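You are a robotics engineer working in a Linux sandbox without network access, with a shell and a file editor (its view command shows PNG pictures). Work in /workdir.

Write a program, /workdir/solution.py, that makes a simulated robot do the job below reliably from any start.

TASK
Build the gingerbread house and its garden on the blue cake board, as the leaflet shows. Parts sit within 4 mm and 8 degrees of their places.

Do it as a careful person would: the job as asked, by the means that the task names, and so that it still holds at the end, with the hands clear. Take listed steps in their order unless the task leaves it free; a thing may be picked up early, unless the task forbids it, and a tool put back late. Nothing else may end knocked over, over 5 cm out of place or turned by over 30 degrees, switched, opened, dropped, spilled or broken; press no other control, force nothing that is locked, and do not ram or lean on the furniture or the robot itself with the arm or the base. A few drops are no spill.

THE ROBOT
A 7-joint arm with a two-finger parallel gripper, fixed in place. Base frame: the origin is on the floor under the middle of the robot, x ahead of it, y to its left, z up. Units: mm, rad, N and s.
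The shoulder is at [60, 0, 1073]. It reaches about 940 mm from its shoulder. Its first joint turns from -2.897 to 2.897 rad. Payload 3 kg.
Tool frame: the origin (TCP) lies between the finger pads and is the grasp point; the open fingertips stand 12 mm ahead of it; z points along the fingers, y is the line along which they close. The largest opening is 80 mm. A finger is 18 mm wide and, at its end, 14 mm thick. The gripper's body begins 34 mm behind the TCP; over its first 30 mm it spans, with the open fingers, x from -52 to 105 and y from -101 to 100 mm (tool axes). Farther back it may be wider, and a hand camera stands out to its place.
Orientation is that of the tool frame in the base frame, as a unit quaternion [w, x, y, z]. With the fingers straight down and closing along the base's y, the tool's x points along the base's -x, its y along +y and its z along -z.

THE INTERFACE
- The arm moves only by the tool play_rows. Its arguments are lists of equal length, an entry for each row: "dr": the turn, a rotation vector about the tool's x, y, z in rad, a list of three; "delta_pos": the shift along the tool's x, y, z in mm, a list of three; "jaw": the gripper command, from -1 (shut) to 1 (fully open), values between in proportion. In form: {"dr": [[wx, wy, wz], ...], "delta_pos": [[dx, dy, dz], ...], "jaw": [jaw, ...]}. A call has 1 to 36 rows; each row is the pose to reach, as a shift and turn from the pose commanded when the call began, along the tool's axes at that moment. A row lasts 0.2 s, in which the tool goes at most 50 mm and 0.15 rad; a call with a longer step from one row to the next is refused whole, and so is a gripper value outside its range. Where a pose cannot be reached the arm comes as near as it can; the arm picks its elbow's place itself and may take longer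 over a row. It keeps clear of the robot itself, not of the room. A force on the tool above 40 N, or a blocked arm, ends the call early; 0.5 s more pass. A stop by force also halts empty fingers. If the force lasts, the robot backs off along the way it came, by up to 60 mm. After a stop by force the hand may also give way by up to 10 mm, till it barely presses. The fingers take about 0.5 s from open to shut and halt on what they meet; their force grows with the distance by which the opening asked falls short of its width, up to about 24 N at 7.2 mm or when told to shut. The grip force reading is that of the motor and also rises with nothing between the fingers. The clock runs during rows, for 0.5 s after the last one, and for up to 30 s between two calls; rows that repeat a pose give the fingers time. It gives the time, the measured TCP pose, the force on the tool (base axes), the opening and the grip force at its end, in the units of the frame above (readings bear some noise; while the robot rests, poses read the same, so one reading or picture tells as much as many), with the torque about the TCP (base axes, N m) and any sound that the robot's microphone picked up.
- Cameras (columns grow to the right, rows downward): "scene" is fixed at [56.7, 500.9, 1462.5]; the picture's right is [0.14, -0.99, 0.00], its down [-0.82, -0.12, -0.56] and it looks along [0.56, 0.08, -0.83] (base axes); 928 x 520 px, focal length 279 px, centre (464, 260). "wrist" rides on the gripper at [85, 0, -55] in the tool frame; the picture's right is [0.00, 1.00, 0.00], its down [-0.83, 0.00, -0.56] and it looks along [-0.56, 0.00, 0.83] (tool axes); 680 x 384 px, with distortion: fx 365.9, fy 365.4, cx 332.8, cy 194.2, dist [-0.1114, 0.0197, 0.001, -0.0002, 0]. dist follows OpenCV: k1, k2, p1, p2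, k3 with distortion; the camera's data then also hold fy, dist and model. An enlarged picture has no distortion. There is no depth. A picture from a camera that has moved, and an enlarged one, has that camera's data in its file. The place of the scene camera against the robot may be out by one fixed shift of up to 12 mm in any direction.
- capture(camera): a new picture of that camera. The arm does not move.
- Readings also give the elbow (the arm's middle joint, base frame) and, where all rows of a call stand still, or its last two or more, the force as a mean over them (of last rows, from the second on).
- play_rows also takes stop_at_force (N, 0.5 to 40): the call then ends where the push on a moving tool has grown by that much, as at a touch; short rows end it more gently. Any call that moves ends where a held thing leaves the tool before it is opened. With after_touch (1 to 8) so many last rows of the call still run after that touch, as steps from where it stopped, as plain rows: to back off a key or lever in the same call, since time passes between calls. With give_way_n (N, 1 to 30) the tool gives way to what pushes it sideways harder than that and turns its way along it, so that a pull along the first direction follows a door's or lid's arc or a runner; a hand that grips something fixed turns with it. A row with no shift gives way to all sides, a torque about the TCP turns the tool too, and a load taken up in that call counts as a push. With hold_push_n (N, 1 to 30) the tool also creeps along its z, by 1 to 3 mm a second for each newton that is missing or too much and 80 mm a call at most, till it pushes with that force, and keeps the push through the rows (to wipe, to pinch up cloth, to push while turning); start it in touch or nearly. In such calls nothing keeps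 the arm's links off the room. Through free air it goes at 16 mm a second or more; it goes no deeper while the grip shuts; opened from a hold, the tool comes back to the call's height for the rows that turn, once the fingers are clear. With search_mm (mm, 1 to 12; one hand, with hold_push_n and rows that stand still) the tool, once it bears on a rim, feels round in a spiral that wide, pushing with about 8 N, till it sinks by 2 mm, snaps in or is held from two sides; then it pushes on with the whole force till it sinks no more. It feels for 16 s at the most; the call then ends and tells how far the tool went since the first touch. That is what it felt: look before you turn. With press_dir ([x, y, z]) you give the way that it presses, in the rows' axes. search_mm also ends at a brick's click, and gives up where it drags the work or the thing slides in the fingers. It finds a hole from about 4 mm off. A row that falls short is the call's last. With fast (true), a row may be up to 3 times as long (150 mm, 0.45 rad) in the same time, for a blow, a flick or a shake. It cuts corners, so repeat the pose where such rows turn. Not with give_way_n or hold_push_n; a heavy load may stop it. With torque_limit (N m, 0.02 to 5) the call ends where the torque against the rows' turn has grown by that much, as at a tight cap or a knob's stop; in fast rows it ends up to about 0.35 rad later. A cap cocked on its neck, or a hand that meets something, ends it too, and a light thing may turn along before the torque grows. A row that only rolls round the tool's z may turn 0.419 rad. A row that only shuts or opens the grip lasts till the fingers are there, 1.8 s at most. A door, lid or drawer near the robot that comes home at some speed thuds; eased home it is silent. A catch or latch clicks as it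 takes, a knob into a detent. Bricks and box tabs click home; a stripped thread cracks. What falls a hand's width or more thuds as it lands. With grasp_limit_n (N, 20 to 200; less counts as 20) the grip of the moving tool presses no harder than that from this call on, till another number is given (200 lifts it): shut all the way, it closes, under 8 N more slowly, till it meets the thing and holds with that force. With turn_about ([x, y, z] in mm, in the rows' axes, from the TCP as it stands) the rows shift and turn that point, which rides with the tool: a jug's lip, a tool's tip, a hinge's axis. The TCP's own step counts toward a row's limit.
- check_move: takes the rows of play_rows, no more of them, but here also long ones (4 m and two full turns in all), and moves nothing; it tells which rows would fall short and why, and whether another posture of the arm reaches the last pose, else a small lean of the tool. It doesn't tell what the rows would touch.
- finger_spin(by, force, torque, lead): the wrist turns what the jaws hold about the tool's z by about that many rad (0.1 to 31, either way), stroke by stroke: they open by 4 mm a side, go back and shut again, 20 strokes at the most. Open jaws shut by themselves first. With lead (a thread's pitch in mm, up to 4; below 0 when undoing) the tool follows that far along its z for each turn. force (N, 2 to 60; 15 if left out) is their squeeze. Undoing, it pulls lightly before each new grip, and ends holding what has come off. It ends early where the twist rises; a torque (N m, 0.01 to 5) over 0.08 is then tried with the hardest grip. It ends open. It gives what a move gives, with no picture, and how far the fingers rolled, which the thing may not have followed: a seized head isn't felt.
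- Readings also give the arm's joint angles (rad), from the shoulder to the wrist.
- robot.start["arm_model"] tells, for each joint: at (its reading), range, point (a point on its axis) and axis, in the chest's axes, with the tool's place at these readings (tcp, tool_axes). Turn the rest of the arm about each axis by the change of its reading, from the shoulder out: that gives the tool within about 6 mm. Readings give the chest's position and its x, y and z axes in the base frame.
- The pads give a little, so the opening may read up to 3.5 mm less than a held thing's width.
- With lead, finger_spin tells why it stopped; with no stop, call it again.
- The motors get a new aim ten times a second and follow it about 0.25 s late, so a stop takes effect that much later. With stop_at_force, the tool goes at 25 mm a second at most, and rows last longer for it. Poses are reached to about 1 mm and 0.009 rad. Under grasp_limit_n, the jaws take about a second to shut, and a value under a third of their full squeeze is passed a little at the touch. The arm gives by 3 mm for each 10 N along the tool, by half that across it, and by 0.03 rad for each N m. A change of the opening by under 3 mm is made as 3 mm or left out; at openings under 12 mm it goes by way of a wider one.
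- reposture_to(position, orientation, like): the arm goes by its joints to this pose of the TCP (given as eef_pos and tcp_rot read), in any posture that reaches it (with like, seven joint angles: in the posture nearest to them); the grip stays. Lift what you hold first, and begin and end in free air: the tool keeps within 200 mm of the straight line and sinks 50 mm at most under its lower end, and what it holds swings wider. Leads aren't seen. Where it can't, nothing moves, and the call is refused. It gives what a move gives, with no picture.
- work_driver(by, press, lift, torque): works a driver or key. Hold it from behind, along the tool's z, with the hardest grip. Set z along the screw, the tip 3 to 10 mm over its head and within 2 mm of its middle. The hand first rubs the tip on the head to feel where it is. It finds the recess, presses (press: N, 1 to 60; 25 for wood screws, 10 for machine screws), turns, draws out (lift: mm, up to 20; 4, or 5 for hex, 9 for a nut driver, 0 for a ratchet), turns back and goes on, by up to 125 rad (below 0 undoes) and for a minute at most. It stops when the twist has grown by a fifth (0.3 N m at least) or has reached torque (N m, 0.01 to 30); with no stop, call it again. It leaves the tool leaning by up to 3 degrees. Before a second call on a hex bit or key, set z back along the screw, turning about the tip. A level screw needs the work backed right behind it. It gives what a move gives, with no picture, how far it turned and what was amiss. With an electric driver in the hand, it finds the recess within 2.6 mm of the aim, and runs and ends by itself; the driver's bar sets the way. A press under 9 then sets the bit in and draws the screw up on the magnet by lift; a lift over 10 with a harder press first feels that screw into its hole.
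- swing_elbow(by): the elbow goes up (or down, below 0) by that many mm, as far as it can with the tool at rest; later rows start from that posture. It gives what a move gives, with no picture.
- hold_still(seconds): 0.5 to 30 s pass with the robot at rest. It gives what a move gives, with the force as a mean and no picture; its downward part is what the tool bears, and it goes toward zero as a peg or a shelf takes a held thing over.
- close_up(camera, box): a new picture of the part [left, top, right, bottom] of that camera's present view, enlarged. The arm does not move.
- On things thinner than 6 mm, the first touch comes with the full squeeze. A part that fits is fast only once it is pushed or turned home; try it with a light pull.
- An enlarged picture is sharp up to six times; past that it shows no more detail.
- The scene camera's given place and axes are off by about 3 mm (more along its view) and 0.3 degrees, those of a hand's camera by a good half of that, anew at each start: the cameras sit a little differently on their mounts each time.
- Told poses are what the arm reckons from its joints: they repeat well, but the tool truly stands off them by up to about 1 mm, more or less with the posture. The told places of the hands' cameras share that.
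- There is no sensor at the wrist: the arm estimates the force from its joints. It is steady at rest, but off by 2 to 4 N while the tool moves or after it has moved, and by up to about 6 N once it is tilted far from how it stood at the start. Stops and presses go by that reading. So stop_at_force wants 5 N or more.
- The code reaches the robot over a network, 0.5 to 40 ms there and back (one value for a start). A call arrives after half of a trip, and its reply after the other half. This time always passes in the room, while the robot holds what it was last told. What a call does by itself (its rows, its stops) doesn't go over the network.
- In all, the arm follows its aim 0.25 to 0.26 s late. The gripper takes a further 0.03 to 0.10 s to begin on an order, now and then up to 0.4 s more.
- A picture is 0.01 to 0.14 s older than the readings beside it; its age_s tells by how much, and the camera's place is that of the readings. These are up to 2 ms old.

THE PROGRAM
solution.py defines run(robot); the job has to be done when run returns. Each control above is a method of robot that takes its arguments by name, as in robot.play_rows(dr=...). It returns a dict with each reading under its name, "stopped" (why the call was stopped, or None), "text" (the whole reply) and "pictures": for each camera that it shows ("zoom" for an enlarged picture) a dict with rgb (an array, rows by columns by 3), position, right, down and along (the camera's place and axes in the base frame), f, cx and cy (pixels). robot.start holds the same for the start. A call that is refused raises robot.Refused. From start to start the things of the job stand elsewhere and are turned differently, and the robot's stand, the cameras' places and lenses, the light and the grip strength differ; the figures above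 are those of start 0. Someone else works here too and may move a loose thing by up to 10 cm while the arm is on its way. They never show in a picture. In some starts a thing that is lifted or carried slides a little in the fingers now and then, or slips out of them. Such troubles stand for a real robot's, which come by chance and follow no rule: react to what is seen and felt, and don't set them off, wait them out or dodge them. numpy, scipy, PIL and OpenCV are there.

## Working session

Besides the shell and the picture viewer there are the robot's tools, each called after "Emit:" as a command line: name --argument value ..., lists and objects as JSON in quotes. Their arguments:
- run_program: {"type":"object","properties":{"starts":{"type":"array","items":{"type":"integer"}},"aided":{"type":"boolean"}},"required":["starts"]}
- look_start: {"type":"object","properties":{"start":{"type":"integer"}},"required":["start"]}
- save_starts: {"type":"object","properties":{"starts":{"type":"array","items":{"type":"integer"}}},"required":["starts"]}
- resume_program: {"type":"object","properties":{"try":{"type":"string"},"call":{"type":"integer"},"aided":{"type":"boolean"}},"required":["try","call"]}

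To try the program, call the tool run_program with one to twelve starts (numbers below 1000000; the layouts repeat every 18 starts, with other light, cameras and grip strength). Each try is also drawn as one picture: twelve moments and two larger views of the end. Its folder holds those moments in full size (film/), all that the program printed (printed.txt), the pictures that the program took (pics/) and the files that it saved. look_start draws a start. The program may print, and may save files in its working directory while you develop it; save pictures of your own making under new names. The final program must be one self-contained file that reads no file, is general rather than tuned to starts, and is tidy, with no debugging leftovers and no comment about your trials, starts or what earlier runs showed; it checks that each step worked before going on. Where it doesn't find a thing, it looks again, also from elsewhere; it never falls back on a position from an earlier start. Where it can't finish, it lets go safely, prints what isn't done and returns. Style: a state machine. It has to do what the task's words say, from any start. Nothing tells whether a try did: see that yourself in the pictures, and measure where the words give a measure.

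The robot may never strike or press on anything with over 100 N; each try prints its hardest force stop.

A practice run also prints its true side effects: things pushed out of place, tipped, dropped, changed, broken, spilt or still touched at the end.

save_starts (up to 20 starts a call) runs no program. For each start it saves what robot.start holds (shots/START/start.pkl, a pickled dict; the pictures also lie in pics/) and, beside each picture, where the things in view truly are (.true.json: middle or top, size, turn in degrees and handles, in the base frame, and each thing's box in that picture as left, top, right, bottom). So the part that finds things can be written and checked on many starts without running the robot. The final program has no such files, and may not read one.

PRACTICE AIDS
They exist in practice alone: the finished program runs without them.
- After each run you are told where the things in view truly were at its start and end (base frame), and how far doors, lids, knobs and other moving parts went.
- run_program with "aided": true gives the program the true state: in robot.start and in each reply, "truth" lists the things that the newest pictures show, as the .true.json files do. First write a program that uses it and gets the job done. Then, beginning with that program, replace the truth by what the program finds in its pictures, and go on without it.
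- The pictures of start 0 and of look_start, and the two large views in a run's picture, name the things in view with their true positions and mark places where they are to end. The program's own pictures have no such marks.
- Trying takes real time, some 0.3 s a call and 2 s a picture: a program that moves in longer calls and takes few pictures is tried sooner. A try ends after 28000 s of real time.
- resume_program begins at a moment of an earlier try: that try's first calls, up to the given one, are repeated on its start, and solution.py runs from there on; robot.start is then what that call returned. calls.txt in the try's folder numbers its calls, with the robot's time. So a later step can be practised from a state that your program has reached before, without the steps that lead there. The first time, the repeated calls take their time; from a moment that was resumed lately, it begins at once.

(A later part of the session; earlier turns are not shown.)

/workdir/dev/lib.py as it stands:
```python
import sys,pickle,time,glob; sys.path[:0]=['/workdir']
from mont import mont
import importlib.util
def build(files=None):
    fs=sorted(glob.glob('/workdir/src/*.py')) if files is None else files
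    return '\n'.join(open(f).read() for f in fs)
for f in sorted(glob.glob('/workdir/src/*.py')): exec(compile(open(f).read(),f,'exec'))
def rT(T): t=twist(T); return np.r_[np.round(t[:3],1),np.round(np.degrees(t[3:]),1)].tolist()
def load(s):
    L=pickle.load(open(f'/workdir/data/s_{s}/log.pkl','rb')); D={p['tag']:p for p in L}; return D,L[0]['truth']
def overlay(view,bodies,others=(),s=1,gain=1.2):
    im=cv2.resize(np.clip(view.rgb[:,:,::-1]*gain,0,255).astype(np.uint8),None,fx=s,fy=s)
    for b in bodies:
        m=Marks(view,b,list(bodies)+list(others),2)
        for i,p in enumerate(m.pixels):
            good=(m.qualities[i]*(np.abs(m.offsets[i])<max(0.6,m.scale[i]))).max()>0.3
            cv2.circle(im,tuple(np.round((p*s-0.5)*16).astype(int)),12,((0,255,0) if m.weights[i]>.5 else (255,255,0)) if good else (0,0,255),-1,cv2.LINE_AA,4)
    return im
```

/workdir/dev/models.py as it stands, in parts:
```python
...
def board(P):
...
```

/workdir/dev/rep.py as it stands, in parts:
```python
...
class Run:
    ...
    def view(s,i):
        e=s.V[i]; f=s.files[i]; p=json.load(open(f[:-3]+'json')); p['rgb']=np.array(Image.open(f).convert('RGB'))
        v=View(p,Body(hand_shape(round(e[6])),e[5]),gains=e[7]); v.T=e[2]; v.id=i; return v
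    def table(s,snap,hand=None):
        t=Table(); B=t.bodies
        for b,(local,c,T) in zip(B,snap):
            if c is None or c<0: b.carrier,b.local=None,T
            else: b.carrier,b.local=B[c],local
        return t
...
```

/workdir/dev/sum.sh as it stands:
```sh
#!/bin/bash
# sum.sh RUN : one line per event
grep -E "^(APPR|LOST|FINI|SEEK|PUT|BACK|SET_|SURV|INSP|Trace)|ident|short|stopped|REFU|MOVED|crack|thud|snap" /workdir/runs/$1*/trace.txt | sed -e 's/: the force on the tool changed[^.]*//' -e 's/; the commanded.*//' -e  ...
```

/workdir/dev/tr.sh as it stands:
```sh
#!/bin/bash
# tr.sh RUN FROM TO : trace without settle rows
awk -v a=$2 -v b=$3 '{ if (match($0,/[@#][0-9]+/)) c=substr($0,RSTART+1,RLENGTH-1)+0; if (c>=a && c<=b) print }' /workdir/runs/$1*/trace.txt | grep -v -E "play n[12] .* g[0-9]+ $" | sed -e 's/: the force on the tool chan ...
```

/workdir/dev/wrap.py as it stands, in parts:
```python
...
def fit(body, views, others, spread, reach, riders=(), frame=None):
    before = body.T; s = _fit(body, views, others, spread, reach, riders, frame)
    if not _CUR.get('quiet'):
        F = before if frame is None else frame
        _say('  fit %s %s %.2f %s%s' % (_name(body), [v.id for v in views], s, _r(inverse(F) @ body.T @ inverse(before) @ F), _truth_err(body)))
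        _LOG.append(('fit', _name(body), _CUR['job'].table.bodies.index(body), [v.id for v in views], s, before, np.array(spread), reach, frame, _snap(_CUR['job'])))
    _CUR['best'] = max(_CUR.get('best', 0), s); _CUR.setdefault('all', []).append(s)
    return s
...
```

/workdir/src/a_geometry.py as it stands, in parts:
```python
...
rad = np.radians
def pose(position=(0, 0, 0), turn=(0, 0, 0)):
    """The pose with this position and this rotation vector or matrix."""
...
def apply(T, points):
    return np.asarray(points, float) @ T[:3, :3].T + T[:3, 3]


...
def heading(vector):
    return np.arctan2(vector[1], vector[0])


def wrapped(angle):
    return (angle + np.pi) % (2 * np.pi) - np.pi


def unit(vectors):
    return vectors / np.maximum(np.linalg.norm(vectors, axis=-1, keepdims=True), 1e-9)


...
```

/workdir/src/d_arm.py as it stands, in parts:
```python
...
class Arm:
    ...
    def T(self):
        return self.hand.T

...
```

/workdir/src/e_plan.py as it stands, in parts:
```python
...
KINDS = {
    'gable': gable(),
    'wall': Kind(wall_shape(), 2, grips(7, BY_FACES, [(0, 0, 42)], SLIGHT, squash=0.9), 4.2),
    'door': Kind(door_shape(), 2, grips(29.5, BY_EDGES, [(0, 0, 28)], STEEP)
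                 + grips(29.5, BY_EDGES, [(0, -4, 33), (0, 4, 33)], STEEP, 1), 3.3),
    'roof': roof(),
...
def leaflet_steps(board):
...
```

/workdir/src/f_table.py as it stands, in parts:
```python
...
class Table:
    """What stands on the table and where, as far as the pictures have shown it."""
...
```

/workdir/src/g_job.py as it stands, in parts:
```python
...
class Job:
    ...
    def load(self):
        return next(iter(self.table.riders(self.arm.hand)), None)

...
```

```bash
cd /workdir/dev && cat > audit.py <<'EOF'
"""audit.py RUN : the last true pose of each seated part against its seat on the true board"""
import pickle,glob,sys,numpy as np
exec(''.join(open(f).read() for f in sorted(glob.glob('/workdir/src/*.py'))))
for d in sorted(glob.glob(f'/workdir/runs/{sys.argv[1]}*/log.pkl')):
    L=pickle.load(open(d,'rb')); tab=Table(); steps=leaflet_steps(tab.board); seats=[s for st in steps for s in st]
    for s in seats: s.mate=None
    end=[e for e in L if e[0]=='state'][-1][3]; tab.board.T=end['snap'][1][2]
    truths=[e[10] for e in L if e[0]=='view' and e[10]]
    tb=[t for T in truths for t in T if 'board' in t['name']][-1]
    tab.board.T=pose((*(np.array(tb['centre'][:2])),754),Z*heading(tab.board.T[:3,0]))
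    out=[]
    for s in seats:
        c=apply(s.T,KINDS[s.name].shape.centre); key=s.name.split()[-1] if 'gum' in s.name else s.name
        hits=[t for T in truths for t in T if key in t['name'] and np.linalg.norm(c-t['centre'])<15]
        if not hits: out.append(f'{s.name}:UNSEEN'); continue
        t=hits[-1]; off=tab.board.T[:3,:3].T@(t['centre']-c); tilt=t['tilt']-(38 if key=='roof' else 0)
        yaw=0 if KINDS[s.name].symmetry>2 else np.degrees(wrapped(2*(rad(t['yaw'])-heading(s.T[:3,0])))/2)
        if np.linalg.norm(off)>2 or abs(tilt)>2 or abs(yaw)>2: out.append('%s %s tilt %.0f yaw %.0f'%(s.name,off.round(1).tolist(),tilt,yaw))
    print(d.split('/')[3],'; '.join(out) or 'all within 2 mm / 2 deg')
EOF
python3 audit.py 031; python3 audit.py 028 | sed 's/; fence:UNSEEN.*//'; cd ..; dev/sum.sh 031_start40 140 | grep -A6 "AP.*gumdrop"
```

```text
031_start11 roof [-1.4, 2.2, -0.6] tilt 0 yaw 1; chimney:UNSEEN; orange gumdrop:UNSEEN; purple gumdrop:UNSEEN; yellow gumdrop:UNSEEN
031_start40 chimney:UNSEEN; orange gumdrop:UNSEEN; purple gumdrop:UNSEEN; yellow gumdrop:UNSEEN
031_start41 chimney:UNSEEN; orange gumdrop:UNSEEN; purple gumdrop:UNSEEN; yellow gumdrop:UNSEEN
031_start43 chimney:UNSEEN; orange gumdrop:UNSEEN; purple gumdrop:UNSEEN; yellow gumdrop:UNSEEN
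031_start44 wall [-0.1, -2.5, 0.0] tilt 0 yaw 0; chimney:UNSEEN; orange gumdrop:UNSEEN; purple gumdrop:UNSEEN; yellow gumdrop:UNSEEN
031_start45 roof [1.7, -1.0, -0.6] tilt 0 yaw -0; chimney:UNSEEN; orange gumdrop:UNSEEN; purple gumdrop:UNSEEN; yellow gumdrop:UNSEEN
031_start50 roof [-2.1, -0.5, -0.6] tilt 0 yaw 0; chimney:UNSEEN; orange gumdrop:UNSEEN; purple gumdrop:UNSEEN; yellow gumdrop:UNSEEN
031_start6 chimney:UNSEEN; orange gumdrop:UNSEEN; purple gumdrop:UNSEEN; yellow gumdrop:UNSEEN
028_start10 chimney:UNSEEN; orange gumdrop:UNSEEN; purple gumdrop:UNSEEN; yellow gumdrop:UNSEEN
028_start11 chimney:UNSEEN; orange gumdrop:UNSEEN; purple gumdrop:UNSEEN; yellow gumdrop:UNSEEN
028_start12 chimney:UNSEEN; pale tree [1.4, -1.5, 0.0] tilt 0 yaw 1; orange gumdrop:UNSEEN; purple gumdrop:UNSEEN; yellow gumdrop:UNSEEN
028_start13 chimney:UNSEEN; orange gumdrop:UNSEEN; purple gumdrop:UNSEEN; yellow gumdrop:UNSEEN
028_start16 chimney:UNSEEN; pale tree [-0.7, 1.0, 0.0] tilt 0 yaw -2; orange gumdrop:UNSEEN; purple gumdrop:UNSEEN; yellow gumdrop:UNSEEN
028_start17 chimney:UNSEEN; orange gumdrop:UNSEEN; purple gumdrop:UNSEEN; yellow gumdrop:UNSEEN
028_start33 chimney:UNSEEN; orange gumdrop:UNSEEN; purple gumdrop:UNSEEN; yellow gumdrop:UNSEEN
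028_start6 chimney:UNSEEN; orange gumdrop:UNSEEN; purple gumdrop:UNSEEN; yellow gumdrop:UNSEEN
AP @435 orange gumdrop [0.4 1.0 20.8|-21.6 -14.4 -110.9] open 34/34 drop 4.0 try 1
ident orange gumdrop [469,470] [0.84,0.84,0.85] [-0.7 -2.1 0.1|0.2 0 0.2] 
AP @471 yellow gumdrop [-0.4 -1.0 20.8|13.0 -19.4 66.6] open 34/34 drop 4.0 try 1
held yellow gumdrop [492,493] as 0.57 best 0.64 MOVED [-0.2 0.5 0|0 -0.5 0] 
ident yellow gumdrop [503,504] [0.86,0.85,0.88] [0.3 2.1 0.1|-0.3 0.1 0.2] 
AP @505 purple gumdrop [0.4 1.0 20.8|-21.6 -14.4 -110.9] open 34/34 drop 4.0 try 1
ident purple gumdrop [538,539] [0.91,0.9,0.92] [0.4 0.5 0|0 0 0.1] 
AP @540 fence [0 0 30.0|0 0 90.0] open 74/74 drop 1.0 try 1
ident fence [577,578] [0.88,0.88,0.88] [-0.4 -0.3 0.1|0.2 0 0] 
AP @579 fence [0 0 30.0|0 0 90.0] open 74/74 drop 1.0 try 1
held fence [610,611] as 0.75 best 0.88 MOVED [-0.4 0.5 -0.7|0.1 0.4 -0.2] 
ident fence [623,624] [0.86,0.86,0.87] [-0.4 -0.1 0.1|0.2 0 0.2] 
```

```bash
cd /workdir; cat > dev/ev.sh <<'EOF'
#!/bin/bash
# ev.sh RUNNO : unusual events of every start
for d in /workdir/runs/$1_*; do r=$(basename $d); echo -n "${r#*_}: "; /workdir/dev/sum.sh $r 400 | awk '
/^AP/{ if($3=="dark"||$3=="pale"||$3=="candy"||$4=="gumdrop") p=$3"-"$4; else p=$3; t=""; if(/LEAN/) t=t" lean"; if(/try [2-9]/) t=t" try"$NF; if(!/try/) t=t" park"; if(t!="") printf "%s%s%s; ", p,$2,t; next}
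/^short/{n++;next}
/^BACK_OFF/{printf "B(%s%s) ",p,$2; next}
/^(SEEK|LOST|PUT|SET_|Trace|INSP)/{printf "%s(%s%s) ",$1,p,$2; next}
/^SURV/{if(p!="")printf "SURVEY%s ",$2; next}
/False/{printf "False "; next}
/left the tool|REFU|thud|crash/{printf "[%s] ",substr($0,length($0)-30); next}
END{print "short x" n+0}'; done
EOF
chmod +x dev/ev.sh; dev/ev.sh 031; cd dev; python3 - <<'EOF'
import pickle,glob
for d in sorted(glob.glob('/workdir/runs/031_*')):
    L=pickle.load(open(d+'/log.pkl','rb')); J=[e for e in L if e[0]=='call' and e[2]=='play_rows']; out=[]; last=None; n=0
    for a,b in zip(J,J[1:]):
        ja,jb=[round((e[3]['jaw'][-1]+1)*40,2) for e in (a,b)]
        if jb==73.35: n+=1
        if ja==62.35 and jb==59.8: out.append('n%d pre%.1f w%.1f g%.1f'%(n,a[4]['width'],b[4]['width'],b[4]['grasp_force'])); n=0
    print(d[-7:],out)
EOF
```

```text
start11: SEEK(roof@202) roof@255 lean try2; SEEK(orange-gumdrop@559) short x54
start40: short x0
start41: short x0
start43: short x0
start44: B(dark-tree@345) short x0
start45: B(yellow-gumdrop@498) B(yellow-gumdrop@510) SEEK(yellow-gumdrop@526) yellow-gumdrop@582 park; yellow-gumdrop@616 try3; short x0
start50: B(gable@53) B(gable@68) SEEK(roof@259) roof@280 try2; short x0
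start6: gable@52 lean; short x0
start11 ['n1 pre62.4 w60.0 g1.6', 'n5 pre62.4 w60.0 g1.8']
start40 ['n1 pre62.2 w59.9 g1.6', 'n2 pre62.2 w59.9 g2.0']
start41 ['n1 pre62.4 w59.8 g2.4', 'n10 pre62.4 w59.8 g2.3']
start43 ['n1 pre62.4 w59.8 g2.5', 'n11 pre62.4 w59.8 g2.7']
start44 ['n1 pre62.2 w60.0 g1.7', 'n2 pre62.4 w60.0 g1.3']
start45 ['n11 pre62.4 w59.9 g1.8', 'n6 pre62.4 w59.9 g1.9']
start50 ['n1 pre62.5 w60.0 g1.3', 'n5 pre62.5 w60.0 g1.5']
_start6 ['n3 pre62.4 w60.2 g1.1', 'n4 pre62.4 w60.2 g1.6']
```

```bash
cd /workdir/dev && python3 - <<'EOF'
import pickle,numpy as np
L=pickle.load(open('/workdir/runs/031_start40/log.pkl','rb'))
for e in L:
    if e[0]=='view' and e[1] in (450,451,460,461,462,463,464,465,466,467,468,469,470,503,504): print(e[1],len(e[10]),[ (t['name'],t['centre'],t.get('tilt')) for t in e[10] if 'gum' in t['name'] or 'chim' in t['name']])
print([t['name'] for t in e[10]] if e[0]=='view' else '')
EOF
./tr.sh 031_start40 435 504 | grep -v "play n[0-9]* d.*g[0-9]* *$" | cut -c1-130; sed -n 1,40p rep.py; python3 rep.py 031_start40 2 1 r470 r504 470 504
```

```text
462 16 []
463 16 []
469 16 []
470 16 []
503 16 []
504 16 []

APPROACH @435 t657 real988 orange gumdrop grip [0.4 1.0 20.8|-21.6 -14.4 -110.9] open 34/34 drop 4.0 try 1
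   #439 swin n0 d[0] f[-0.5,-1.4,-1.3] w33.3 g0 
  fit orange gumdrop [440,441] 0.87 [-0.4 2.0 -2.2|-0.7 0.3 -0.1]
  fit orange gumdrop [440,441] 0.87 [-0.1 -0.4 0|0 0 -0.1]
GRASP @441 t696 real995 
  fit orange gumdrop [443,444] 0.80 [-0.5 -1.3 0.1|0 0 0]
LIFT @448 t703 real1001 
CARRY @450 t706 real1004 
   #454 swin n0 d[0] f[0.6,0,0.1] w17.8 g8 
  held orange gumdrop [455,456] as 0.59 best 0.60  
  fit board [455] 0.85 [0.6 -0.4 0.7|0 0 0.1] err[-1.2,-1.0,1.3] -0 t0
INSERT @456 t716 real1018 
  held orange gumdrop [458,459] as 0.63 best 0.63  
  fit board [458] 0.83 [0.1 0 0.8|0 0.1 0] err[-1.1,-1.1,1.4] -0 t0
  held orange gumdrop [462,463] as 0.30 best 0.42  
  fit board [462] 0.80 [-0.2 0.1 0.6|0 0.1 0] err[-1.2,-1.0,1.2] 0 t0
RELEASE @463 t722 real1032 orange gumdrop off [-0.1 -0.1 4.3|0 0.2 -0.1]
CHECK @465 t726 real1036 orange gumdrop off [0 0 0|0 0 0]
   #468 swin n0 d[0] f[0.1,-0.3,-0.3] w33.7 g0 
  fit board [469,470] 0.75 [0 0.3 0.5|0 0 0] err[-1.0,-0.7,1.1] 0 t0
  ident orange gumdrop [469,470] True [0.84,0.84,0.85] [-0.7 -2.1 0.1|0.2 0 0.2] 
CHOOSE @470 t731 real1043 
APPROACH @471 t731 real1103 yellow gumdrop grip [-0.4 -1.0 20.8|13.0 -19.4 66.6] open 34/34 drop 4.0 try 1
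   #475 swin n0 d[0] f[-0.7,-1.6,-0.4] w33.7 g0 
  fit yellow gumdrop [476,477] 0.96 [0.5 -3.6 -1.5|-1.6 0.3 0.9]
  fit yellow gumdrop [476,477] 0.96 [0.7 1.6 0.5|0 0 0.3]
GRASP @477 t765 real1109 
  fit yellow gumdrop [479,480] 0.89 [0.1 0.2 0|0 0 0]
LIFT @483 t771 real1114 
CARRY @485 t774 real1117 
   #488 swin n0 d[0] f[0.6,0.7,0.1] w17.8 g8 
  held yellow gumdrop [489,490] as 0.60 best 0.60  
  fit board [489] 0.78 [-0.3 -0.4 0.7|0 0 0] err[-1.5,-0.8,1.3] 0 t0
INSERT @490 t783 real1129 
  held yellow gumdrop [492,493] as 0.57 best 0.64 MOVED [-0.2 0.5 0|0 -0.5 0] 
  fit board [492] 0.74 [-0.1 0.2 0.9|0 0 0] err[-1.5,-0.6,1.5] 0 t0
  held yellow gumdrop [496,497] as 0.34 best 0.41  
  fit board [496] 0.69 [-0.1 0.1 0.8|0 0 0] err[-1.5,-0.4,1.5] 0 t0
RELEASE @497 t789 real1142 yellow gumdrop off [0.3 -0.5 4.4|0.1 0 0.1]
CHECK @499 t793 real1146 yellow gumdrop off [0 0 0|0 0 0]
   #502 swin n0 d[0] f[0.3,-0.2,-1.0] w33.7 g0 
  fit board [503,504] 0.74 [0.2 0.3 0.6|0 0.1 0.1] err[-1.1,-0.4,1.2] 0 t0
  ident yellow gumdrop [503,504] True [0.86,0.85,0.88] [0.3 2.1 0.1|-0.3 0.1 0.2] 
CHOOSE @504 t798 real1154 
from lib import *
import json,os
from PIL import Image
class Run:
    def __init__(s,run):
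        s.dir=glob.glob(f'/workdir/runs/{run}*')[0] if not os.path.isdir(run) else run
        s.L=pickle.load(open(s.dir+'/log.pkl','rb')); s.V={e[1]:e for e in s.L if e[0]=='view'}; s.C={e[1]:e for e in s.L if e[0]=='call'}
        s.F=[e for e in s.L if e[0]=='fit']; s.S=[e for e in s.L if e[0]=='state']
        s.files=dict(zip(sorted(s.V),sorted(glob.glob(s.dir+'/pics/*_zoom.png'),key=lambda f:int(os.path.basename(f).split('_')[0]))[-len(s.V):]))
    def view(s,i):
        e=s.V[i]; f=s.files[i]; p=json.load(open(f[:-3]+'json')); p['rgb']=np.array(Image.open(f).convert('RGB'))
        v=View(p,Body(hand_shape(round(e[6])),e[5]),gains=e[7]); v.T=e[2]; v.id=i; return v
    def table(s,snap,hand=None):
        t=Table(); B=t.bodies
        for b,(local,c,T) in zip(B,snap):
            if c is None or c<0: b.carrier,b.local=None,T
            else: b.carrier,b.local=B[c],local
        return t
    def after(s,i):
        f=[e for e in s.F if max(e[3])==i or i in e[3][-2:]]
        return s.table(f[-1][9] if f else s.V[i][9])
if __name__=='__main__':
    # rep.py RUN cols scale ids... (prefix r = raw)
    r=Run(sys.argv[1]); ims=[]
    for a in sys.argv[4:]:
        i=int(a.lstrip('r')); v=r.view(i); t=r.after(i)
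        im=np.clip(v.rgb[:,:,::-1]*1.2,0,255).astype(np.uint8) if a[0]=='r' else overlay(v,[b for b in t.bodies[1:] if b.found],[TABLE])
        cv2.putText(im,str(i),(5,18),0,0.55,(0,255,255),1); ims.append(im)
    mont(ims,'/workdir/m.png',int(sys.argv[2]),float(sys.argv[3]))
```

View /workdir/m.png

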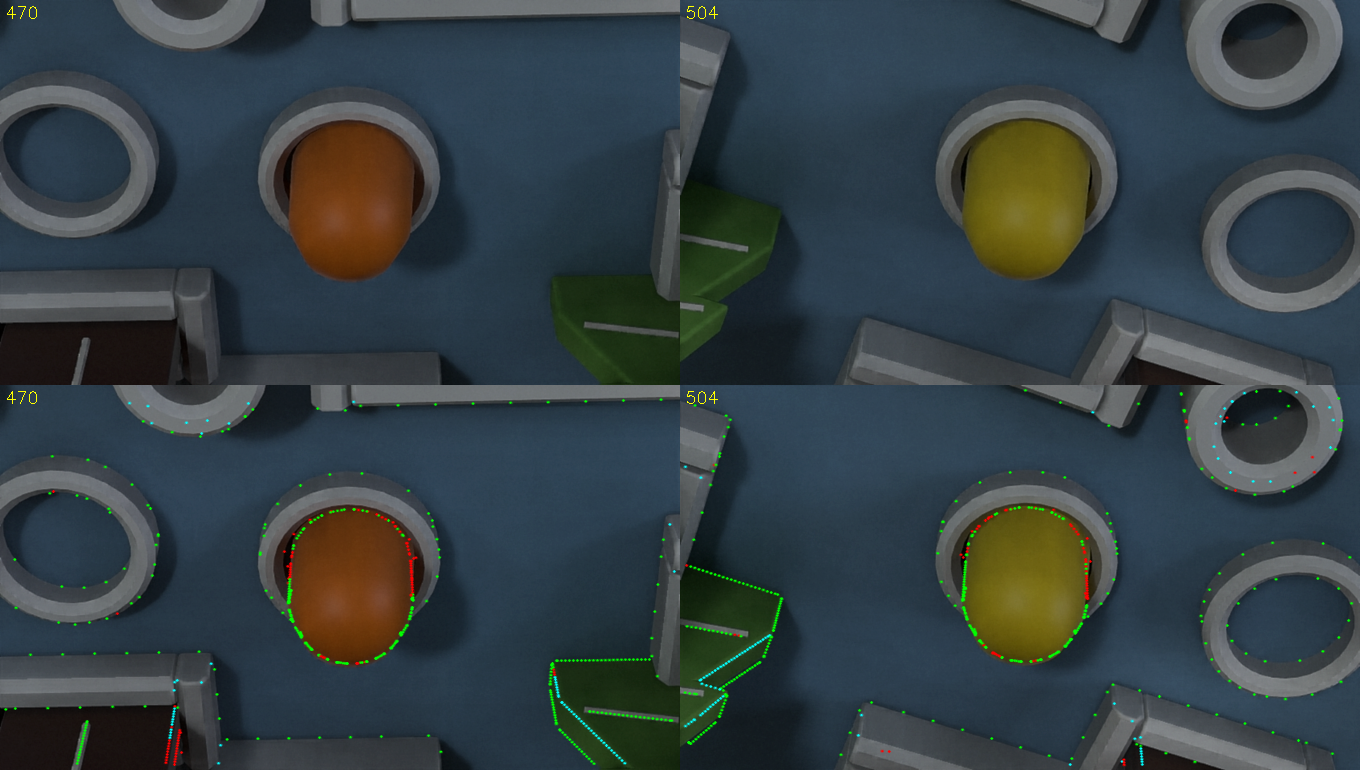

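```bash
cd /workdir/dev && python3 rep.py 031_start40 3 0.66 r444 r456 r459 r463 r493 r497 r539 r531 r528; ./tr.sh 031_start40 444 465 | grep play | cut -c1-100; ls ../runs/031_start40/film | tail -4
```

```text
   #446 play n8 d[8.7,0,21.6] f[-0.4,0.3,0.1] w33.3 g0 
   #447 play n3 d[0,0,0] f[-0.7,0.8,0.1] w22.2 g0 
   #448 play n3 d[0,0,0] f[-0.6,0.9,-0.3] w17.8 g9 
   #449 play n6 d[-6.0,0,-14.8] f[0,-0.4,-2.1] w17.8 g9 
   #450 play n5 d[-9.4,0,-23.2] f[0.9,-0.9,-1.9] w17.8 g8 
   #452 play n18 d[-155.6,30.3,60.0] f[0.3,-1.8,0] w17.8 g9 
   #453 play n18 d[-133.1,33.9,28.1] f[0.6,-0.1,0.4] w17.8 g8 
   #457 play n6 d[8.1,0,20.0] f[-0.2,-0.3,-0.3] w17.8 g9 
   #461 play n7 d[3.7,0,9.2] f[0.7,-0.4,1.5] w17.8 g9 
   #464 play n3 d[0,0,0] f[-0.3,-0.9,-0.1] w33.7 g0 
   #465 play n7 d[-10.2,0,-25.3] f[0.4,-0.1,-0.1] w33.7 g0 
08_594s.png
09_814s.png
10_903s.png
11_1044s.png
```

```bash
cd /workdir/dev && grep -n "held purple" ../runs/031_start40/trace.txt | cut -c1-60; python3 rep.py 031_start40 3 0.66 r444 r456 r459 r463 r493 r497 r539 459 463
```

```text
635:  held purple gumdrop [524, 525] as 0.65 best 0.65  
639:  held purple gumdrop [527, 528] as 0.52 best 0.58  
643:  held purple gumdrop [531, 532] as 0.33 best 0.35  
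```

View /workdir/m.png

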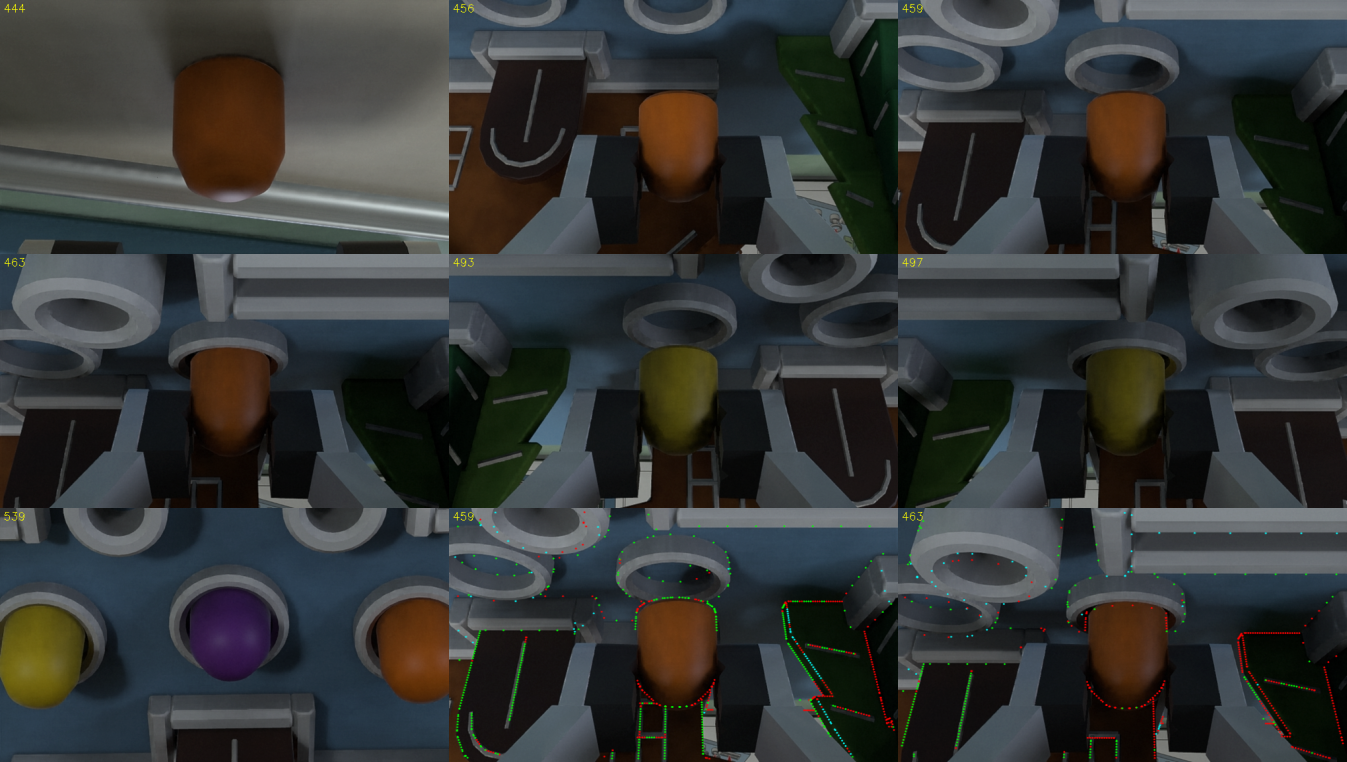

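```bash
cd /workdir/dev && cat > tri.py <<'EOF'
from rep import *
import collections
out=[]
for d in sum([sorted(glob.glob(f'/workdir/runs/{r}_*/log.pkl')) for r in sys.argv[1:]],[]):
    r=Run(os.path.dirname(d)); L=r.L; S=[(i,e) for i,e in enumerate(L) if e[0]=='state']
    for k,(i,e) in enumerate(S):
        if e[1]!='grasp' or S[k+1][1][1]!='lift': continue
        plan=e[3]['plan']; idx=5+plan['part']
        fa=[x for x in L[S[k-1][0]:i] if x[0]=='fit' and x[2]==idx][-1]; fg=[x for x in L[i:S[k+1][0]] if x[0]=='fit' and x[2]==idx][-1]
        t=r.table(fg[9]); part=t.bodies[idx]; T0=part.T; views=[r.view(v) for v in fa[3]+fg[3]]
        f=unit(-r.V[fg[3][0]][5][:3,0]*[1,1,0])
        s=fit(part,views,t.bodies,(1.5,1.5,1.5,0.008,0.003,0.02),3); dl=part.centre-apply(T0,part.shape.centre)
        # at insertion
        rel=None; bz=None; chk=None
        for j in range(k+1,min(k+40,len(S))):
            n=S[j][1][1]
            if n=='insert' and bz is None:
                v=[x for x in L[S[j][0]:S[j+1][0]] if x[0]=='view'][0]; snap,truth,T=v[9],v[10],v[5]
                c=apply(snap[idx][2],part.shape.centre); tt=min(truth,key=lambda t:np.linalg.norm(c-t['centre']))
                cb=apply(snap[1][2],t.board.shape.centre); tb=min(truth,key=lambda t:np.linalg.norm(cb-t['centre']))
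                bz=snap[1][2][2,3]-754; g=unit(-T[:3,0]*[1,1,0])
                x=(c-tt['centre'])-(cb-tb['centre'])
                if np.linalg.norm(x)<6: rel=(x@g,x[2])
            if n=='check':
                ii=[x for x in L[S[j][0]:S[j+1][0]] if x[0]=='say' and 'ident' in x[1]]
                chk=ii[0][1].split('] [')[-1].split('|')[0] if ii else None; break
            if n in('choose','lost'): break
        out.append((d.split('/')[3],part.name,s,dl@f,dl[2],bz,rel,chk,plan['drop']))
pickle.dump(out,open('/tmp/tri_%s.pkl'%sys.argv[1],'wb'))
EOF
(timeout 570 python3 tri.py 031 &  timeout 570 python3 tri.py 028; wait); python3 - <<'EOF'
import pickle,collections,numpy as np
out=pickle.load(open('/tmp/tri_031.pkl','rb'))+pickle.load(open('/tmp/tri_028.pkl','rb'))
R=collections.defaultdict(list)
for o in out:
    if 'gum' in o[1]: print(o[0][2:],o[1][:3],'%.2f fwd %.1f dz %.1f bz %.1f'%o[2:6] if o[5] is not None else '',o[7],o[8])
    elif o[6]: R[o[1]].append((o[3],o[4],o[6][0],o[6][1],o[5]))
for k,v in R.items():
    a=np.array(v); print('%-12s n%d shift %.1f±%.1f dz %.1f±%.1f rel %.2f±%.2f -> %.2f±%.2f corr %.2f corr(dz,bz) %.2f'%(k,len(a),a[:,0].mean(),a[:,0].std(),a[:,1].mean(),a[:,1].std(),a[:,2].mean(),a[:,2].std(),(a[:,0]+a[:,2]).mean(),(a[:,0]+a[:,2]).std(),np.corrcoef(a[:,0],a[:,2])[0,1],np.corrcoef(a[:,1],a[:,4])[0,1]))
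EOF
```

```text
1_start11 pur 0.98 fwd -2.5 dz 1.4 bz 1.4 -0.3 0.6 -0.0 4
1_start11 ora 0.94 fwd -1.0 dz 0.6 bz 0.8 None 4
1_start11 yel 0.99 fwd -0.5 dz 0.2 bz 0.6 -0.7 0.2 -0.0 4
1_start40 ora 0.85 fwd -3.0 dz 1.7 bz 0.7 -0.7 -2.1 0.1 4
1_start40 yel 0.93 fwd -0.4 dz 0.2 bz 0.7 0.3 2.1 0.1 4
1_start40 pur 0.92 fwd -0.5 dz 0.3 bz 0.6 0.4 0.5 -0.0 4
1_start41 pur 0.84 fwd -0.9 dz 0.5 bz 0.6 -1.8 -0.8 0.1 4
1_start41 yel 0.87 fwd -2.0 dz 1.1 bz 0.6 -0.1 0.5 -0.0 4
1_start41 ora 0.81 fwd -0.9 dz 0.5 bz 0.7 -0.6 -0.0 -0.0 2
1_start43 pur 0.91 fwd -1.4 dz 0.8 bz 1.1 0.3 -0.1 -0.0 4
1_start43 yel 0.94 fwd -2.3 dz 1.3 bz 1.0 -0.2 -0.4 -0.0 4
1_start43 ora 0.92 fwd -2.6 dz 1.4 bz 1.1 0.2 -0.4 -0.0 2
1_start44 pur 0.85 fwd 0.6 dz -0.4 bz 0.4 -0.1 0.2 -0.0 4
1_start44 yel 0.91 fwd -0.3 dz 0.2 bz 0.5 0.8 2.5 0.1 4
1_start44 ora 0.95 fwd -0.2 dz 0.4 bz 0.3 0.4 1.0 0.0 4
1_start45 pur 0.82 fwd -1.7 dz 1.0 bz 0.5 1.2 1.7 0.1 4
1_start45 yel 0.92 fwd 4.5 dz -2.8 bz 0.9 -3.1 0.0 0.6 2
1_start45 ora 0.96 fwd -1.0 dz 0.5 bz 0.9 -0.4 -0.0 -0.0 2
1_start45 yel 0.90 fwd -1.6 dz 0.8 bz 0.6 0.4 1.0 0.0 0
1_start45 yel 0.98 fwd -2.1 dz 1.1 bz 0.7 0.5 -0.4 -0.0 2
1_start50 pur 0.75 fwd -0.8 dz 0.4 bz 0.5 -0.0 -0.3 -0.0 4
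1_start50 ora 0.90 fwd -0.9 dz 0.5 bz 0.2 0.2 -0.0 -0.0 2
1_start50 yel 0.85 fwd -1.3 dz 0.7 bz 0.5 -0.3 -0.2 -0.0 2
1_start6 ora 0.91 fwd -0.8 dz 0.5 bz 0.6 0.3 -0.1 -0.0 2
1_start6 yel 0.96 fwd -1.0 dz 0.5 bz 0.7 0.3 -0.1 -0.0 4
1_start6 pur 0.85 fwd -0.4 dz 0.3 bz 0.7 -0.3 0.1 -0.0 4
8_start10 pur 0.92 fwd -1.6 dz 0.9 bz 0.6 0.2 0.2 -0.0 4
8_start10 ora 0.88 fwd 0.1 dz -0.1 bz 0.8 -0.4 0.3 -0.0 4
8_start10 yel 0.91 fwd -1.8 dz 1.0 bz 0.9 -0.9 -1.9 0.1 4
8_start11 pur 0.95 fwd -1.1 dz 0.6 bz 0.5 0.3 0.4 -0.0 4
8_start11 ora 0.97 fwd -1.6 dz 0.9 bz 0.7 None 2
8_start11 yel 0.94 fwd -0.1 dz -0.0 bz 0.4 -0.2 0.2 -0.0 4
8_start12 pur 0.77 fwd -1.6 dz 0.9 bz 0.4 1.6 -0.9 0.1 4
8_start12 ora 0.91 fwd -1.2 dz 0.7 bz 0.8 0.2 0.2 -0.0 2
8_start12 yel 0.99 fwd 1.0 dz -1.9 bz 0.7 0.6 0.7 0.0 4
8_start13 pur 0.93 fwd -0.5 dz 0.2 bz 0.9 -0.3 -0.2 -0.0 4
8_start13 yel 0.86 fwd -2.5 dz 1.4 bz 0.5 -0.0 0.1 -0.0 4
8_start13 ora 0.98 fwd -0.8 dz 0.4 bz 0.6 0.0 0.6 -0.0 4
8_start16 pur 0.72 fwd -0.8 dz 0.5 bz 0.3 0.1 -0.2 0.0 4
8_start16 ora 0.86 fwd -2.2 dz 1.3 bz 0.6 -0.1 -0.8 -0.0 4
8_start16 yel 0.98 fwd -1.8 dz 1.0 bz 0.6 0.6 -0.0 -0.0 4
8_start17 pur 0.76 fwd -1.1 dz 0.7 bz 0.9 -0.3 -0.1 -0.0 4
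8_start17 ora 0.82 fwd -2.2 dz 1.2 bz 0.6 -0.1 0.3 -0.0 2
8_start17 yel 0.85 fwd -2.2 dz 1.2 bz 0.6 -0.4 2.0 0.1 2
8_start33 pur 0.97 fwd -0.6 dz 0.3 bz 0.6 -1.0 -1.6 0.5 4
8_start33 ora 0.88 fwd -1.5 dz 0.8 bz 0.6 0.5 -0.1 -0.0 4
8_start33 yel 0.88 fwd -0.8 dz 0.5 bz 0.7 0.5 0.1 -0.0 2
8_start6 pur 0.82 fwd 0.7 dz -0.4 bz 0.8 0.2 -0.3 -0.0 4
8_start6 ora 0.93 fwd -0.5 dz 0.2 bz 0.9 None 2
8_start6 yel 0.95 fwd -1.1 dz 0.6 bz 0.6 -0.1 -0.4 -0.0 4
gable        n32 shift -0.2±0.5 dz 0.3±0.3 rel -0.29±0.72 -> -0.46±0.70 corr -0.37 corr(dz,bz) 0.05
wall         n31 shift -0.1±0.3 dz 0.2±0.3 rel 0.18±0.78 -> 0.05±0.87 corr 0.15 corr(dz,bz) 0.34
door         n16 shift -0.4±0.6 dz 0.6±0.8 rel -0.28±0.73 -> -0.71±0.89 corr -0.10 corr(dz,bz) 0.31
roof         n34 shift -0.1±0.3 dz 0.1±0.2 rel -0.31±0.95 -> -0.40±1.00 corr -0.02 corr(dz,bz) -0.26
dark tree    n32 shift 0.1±0.3 dz -0.4±0.3 rel 0.03±0.65 -> 0.17±0.60 corr -0.39 corr(dz,bz) 0.10
pale tree    n32 shift -0.1±0.5 dz -0.0±0.3 rel 0.92±0.65 -> 0.79±0.64 corr -0.37 corr(dz,bz) 0.26
fence        n23 shift -0.4±0.3 dz 0.6±0.4 rel -0.35±0.52 -> -0.80±0.55 corr -0.23 corr(dz,bz) 0.15
candy stick  n20 shift -0.8±0.7 dz 0.9±0.9 rel 0.33±0.81 -> -0.46±1.05 corr -0.05 corr(dz,bz) 0.02
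```

```bash
cd /workdir/dev && python3 - <<'EOF'
import pickle,numpy as np,json,glob
L=pickle.load(open('/workdir/runs/031_start40/log.pkl','rb'))
last=None
for e in L:
    if e[0]=='call' and e[4].get('truth'):
        names=[t['name'].split()[0][:4]+t['name'].split()[-1][:2] for t in e[4]['truth']]
        if names!=last: print(e[1],e[2],len(names),' '.join(names))
        last=names
print(e if e[0]=='call' else '', L[-2][0])
v=[e for e in L if e[0]=='view' and e[1]==470][0]; print(v[10][:3])
print([ (t['name']) for t in json.load(open(glob.glob('/workdir/shots/0/pics/*wrist*true.json')[0]))] )
EOF
```

```text
1 close_up 16 cakebo gingga gingwa gingro darkbi palebi fencwa candst gingga gingwa gingro darkbi palebi fencwa candst chocdo
 say
[{'name': 'cake board', 'centre': [397.0, 374.0, 754.0], 'size': [290.0, 230.0, 28.0], 'yaw': -44.0, 'tilt': 0, 'foot_top_z': [740.0, 768.0]}, {'name': 'gingerbread gable', 'centre': [396.0, 372.0, 806.0], 'size': [154.0, 7.0, 105.0], 'yaw': -44.0, 'tilt': 0, 'foot_top_z': [754.0, 859.0]}, {'name': 'gingerbread wall', 'centre': [387.0, 439.0, 783.0], 'size': [74.0, 7.0, 58.0], 'yaw': -134.0, 'tilt': 0, 'foot_top_z': [754.0, 812.0]}]Traceback (most recent call last):
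  File "<stdin>", line 11, in <module>
TypeError: string indices must be integers, not 'str'
```

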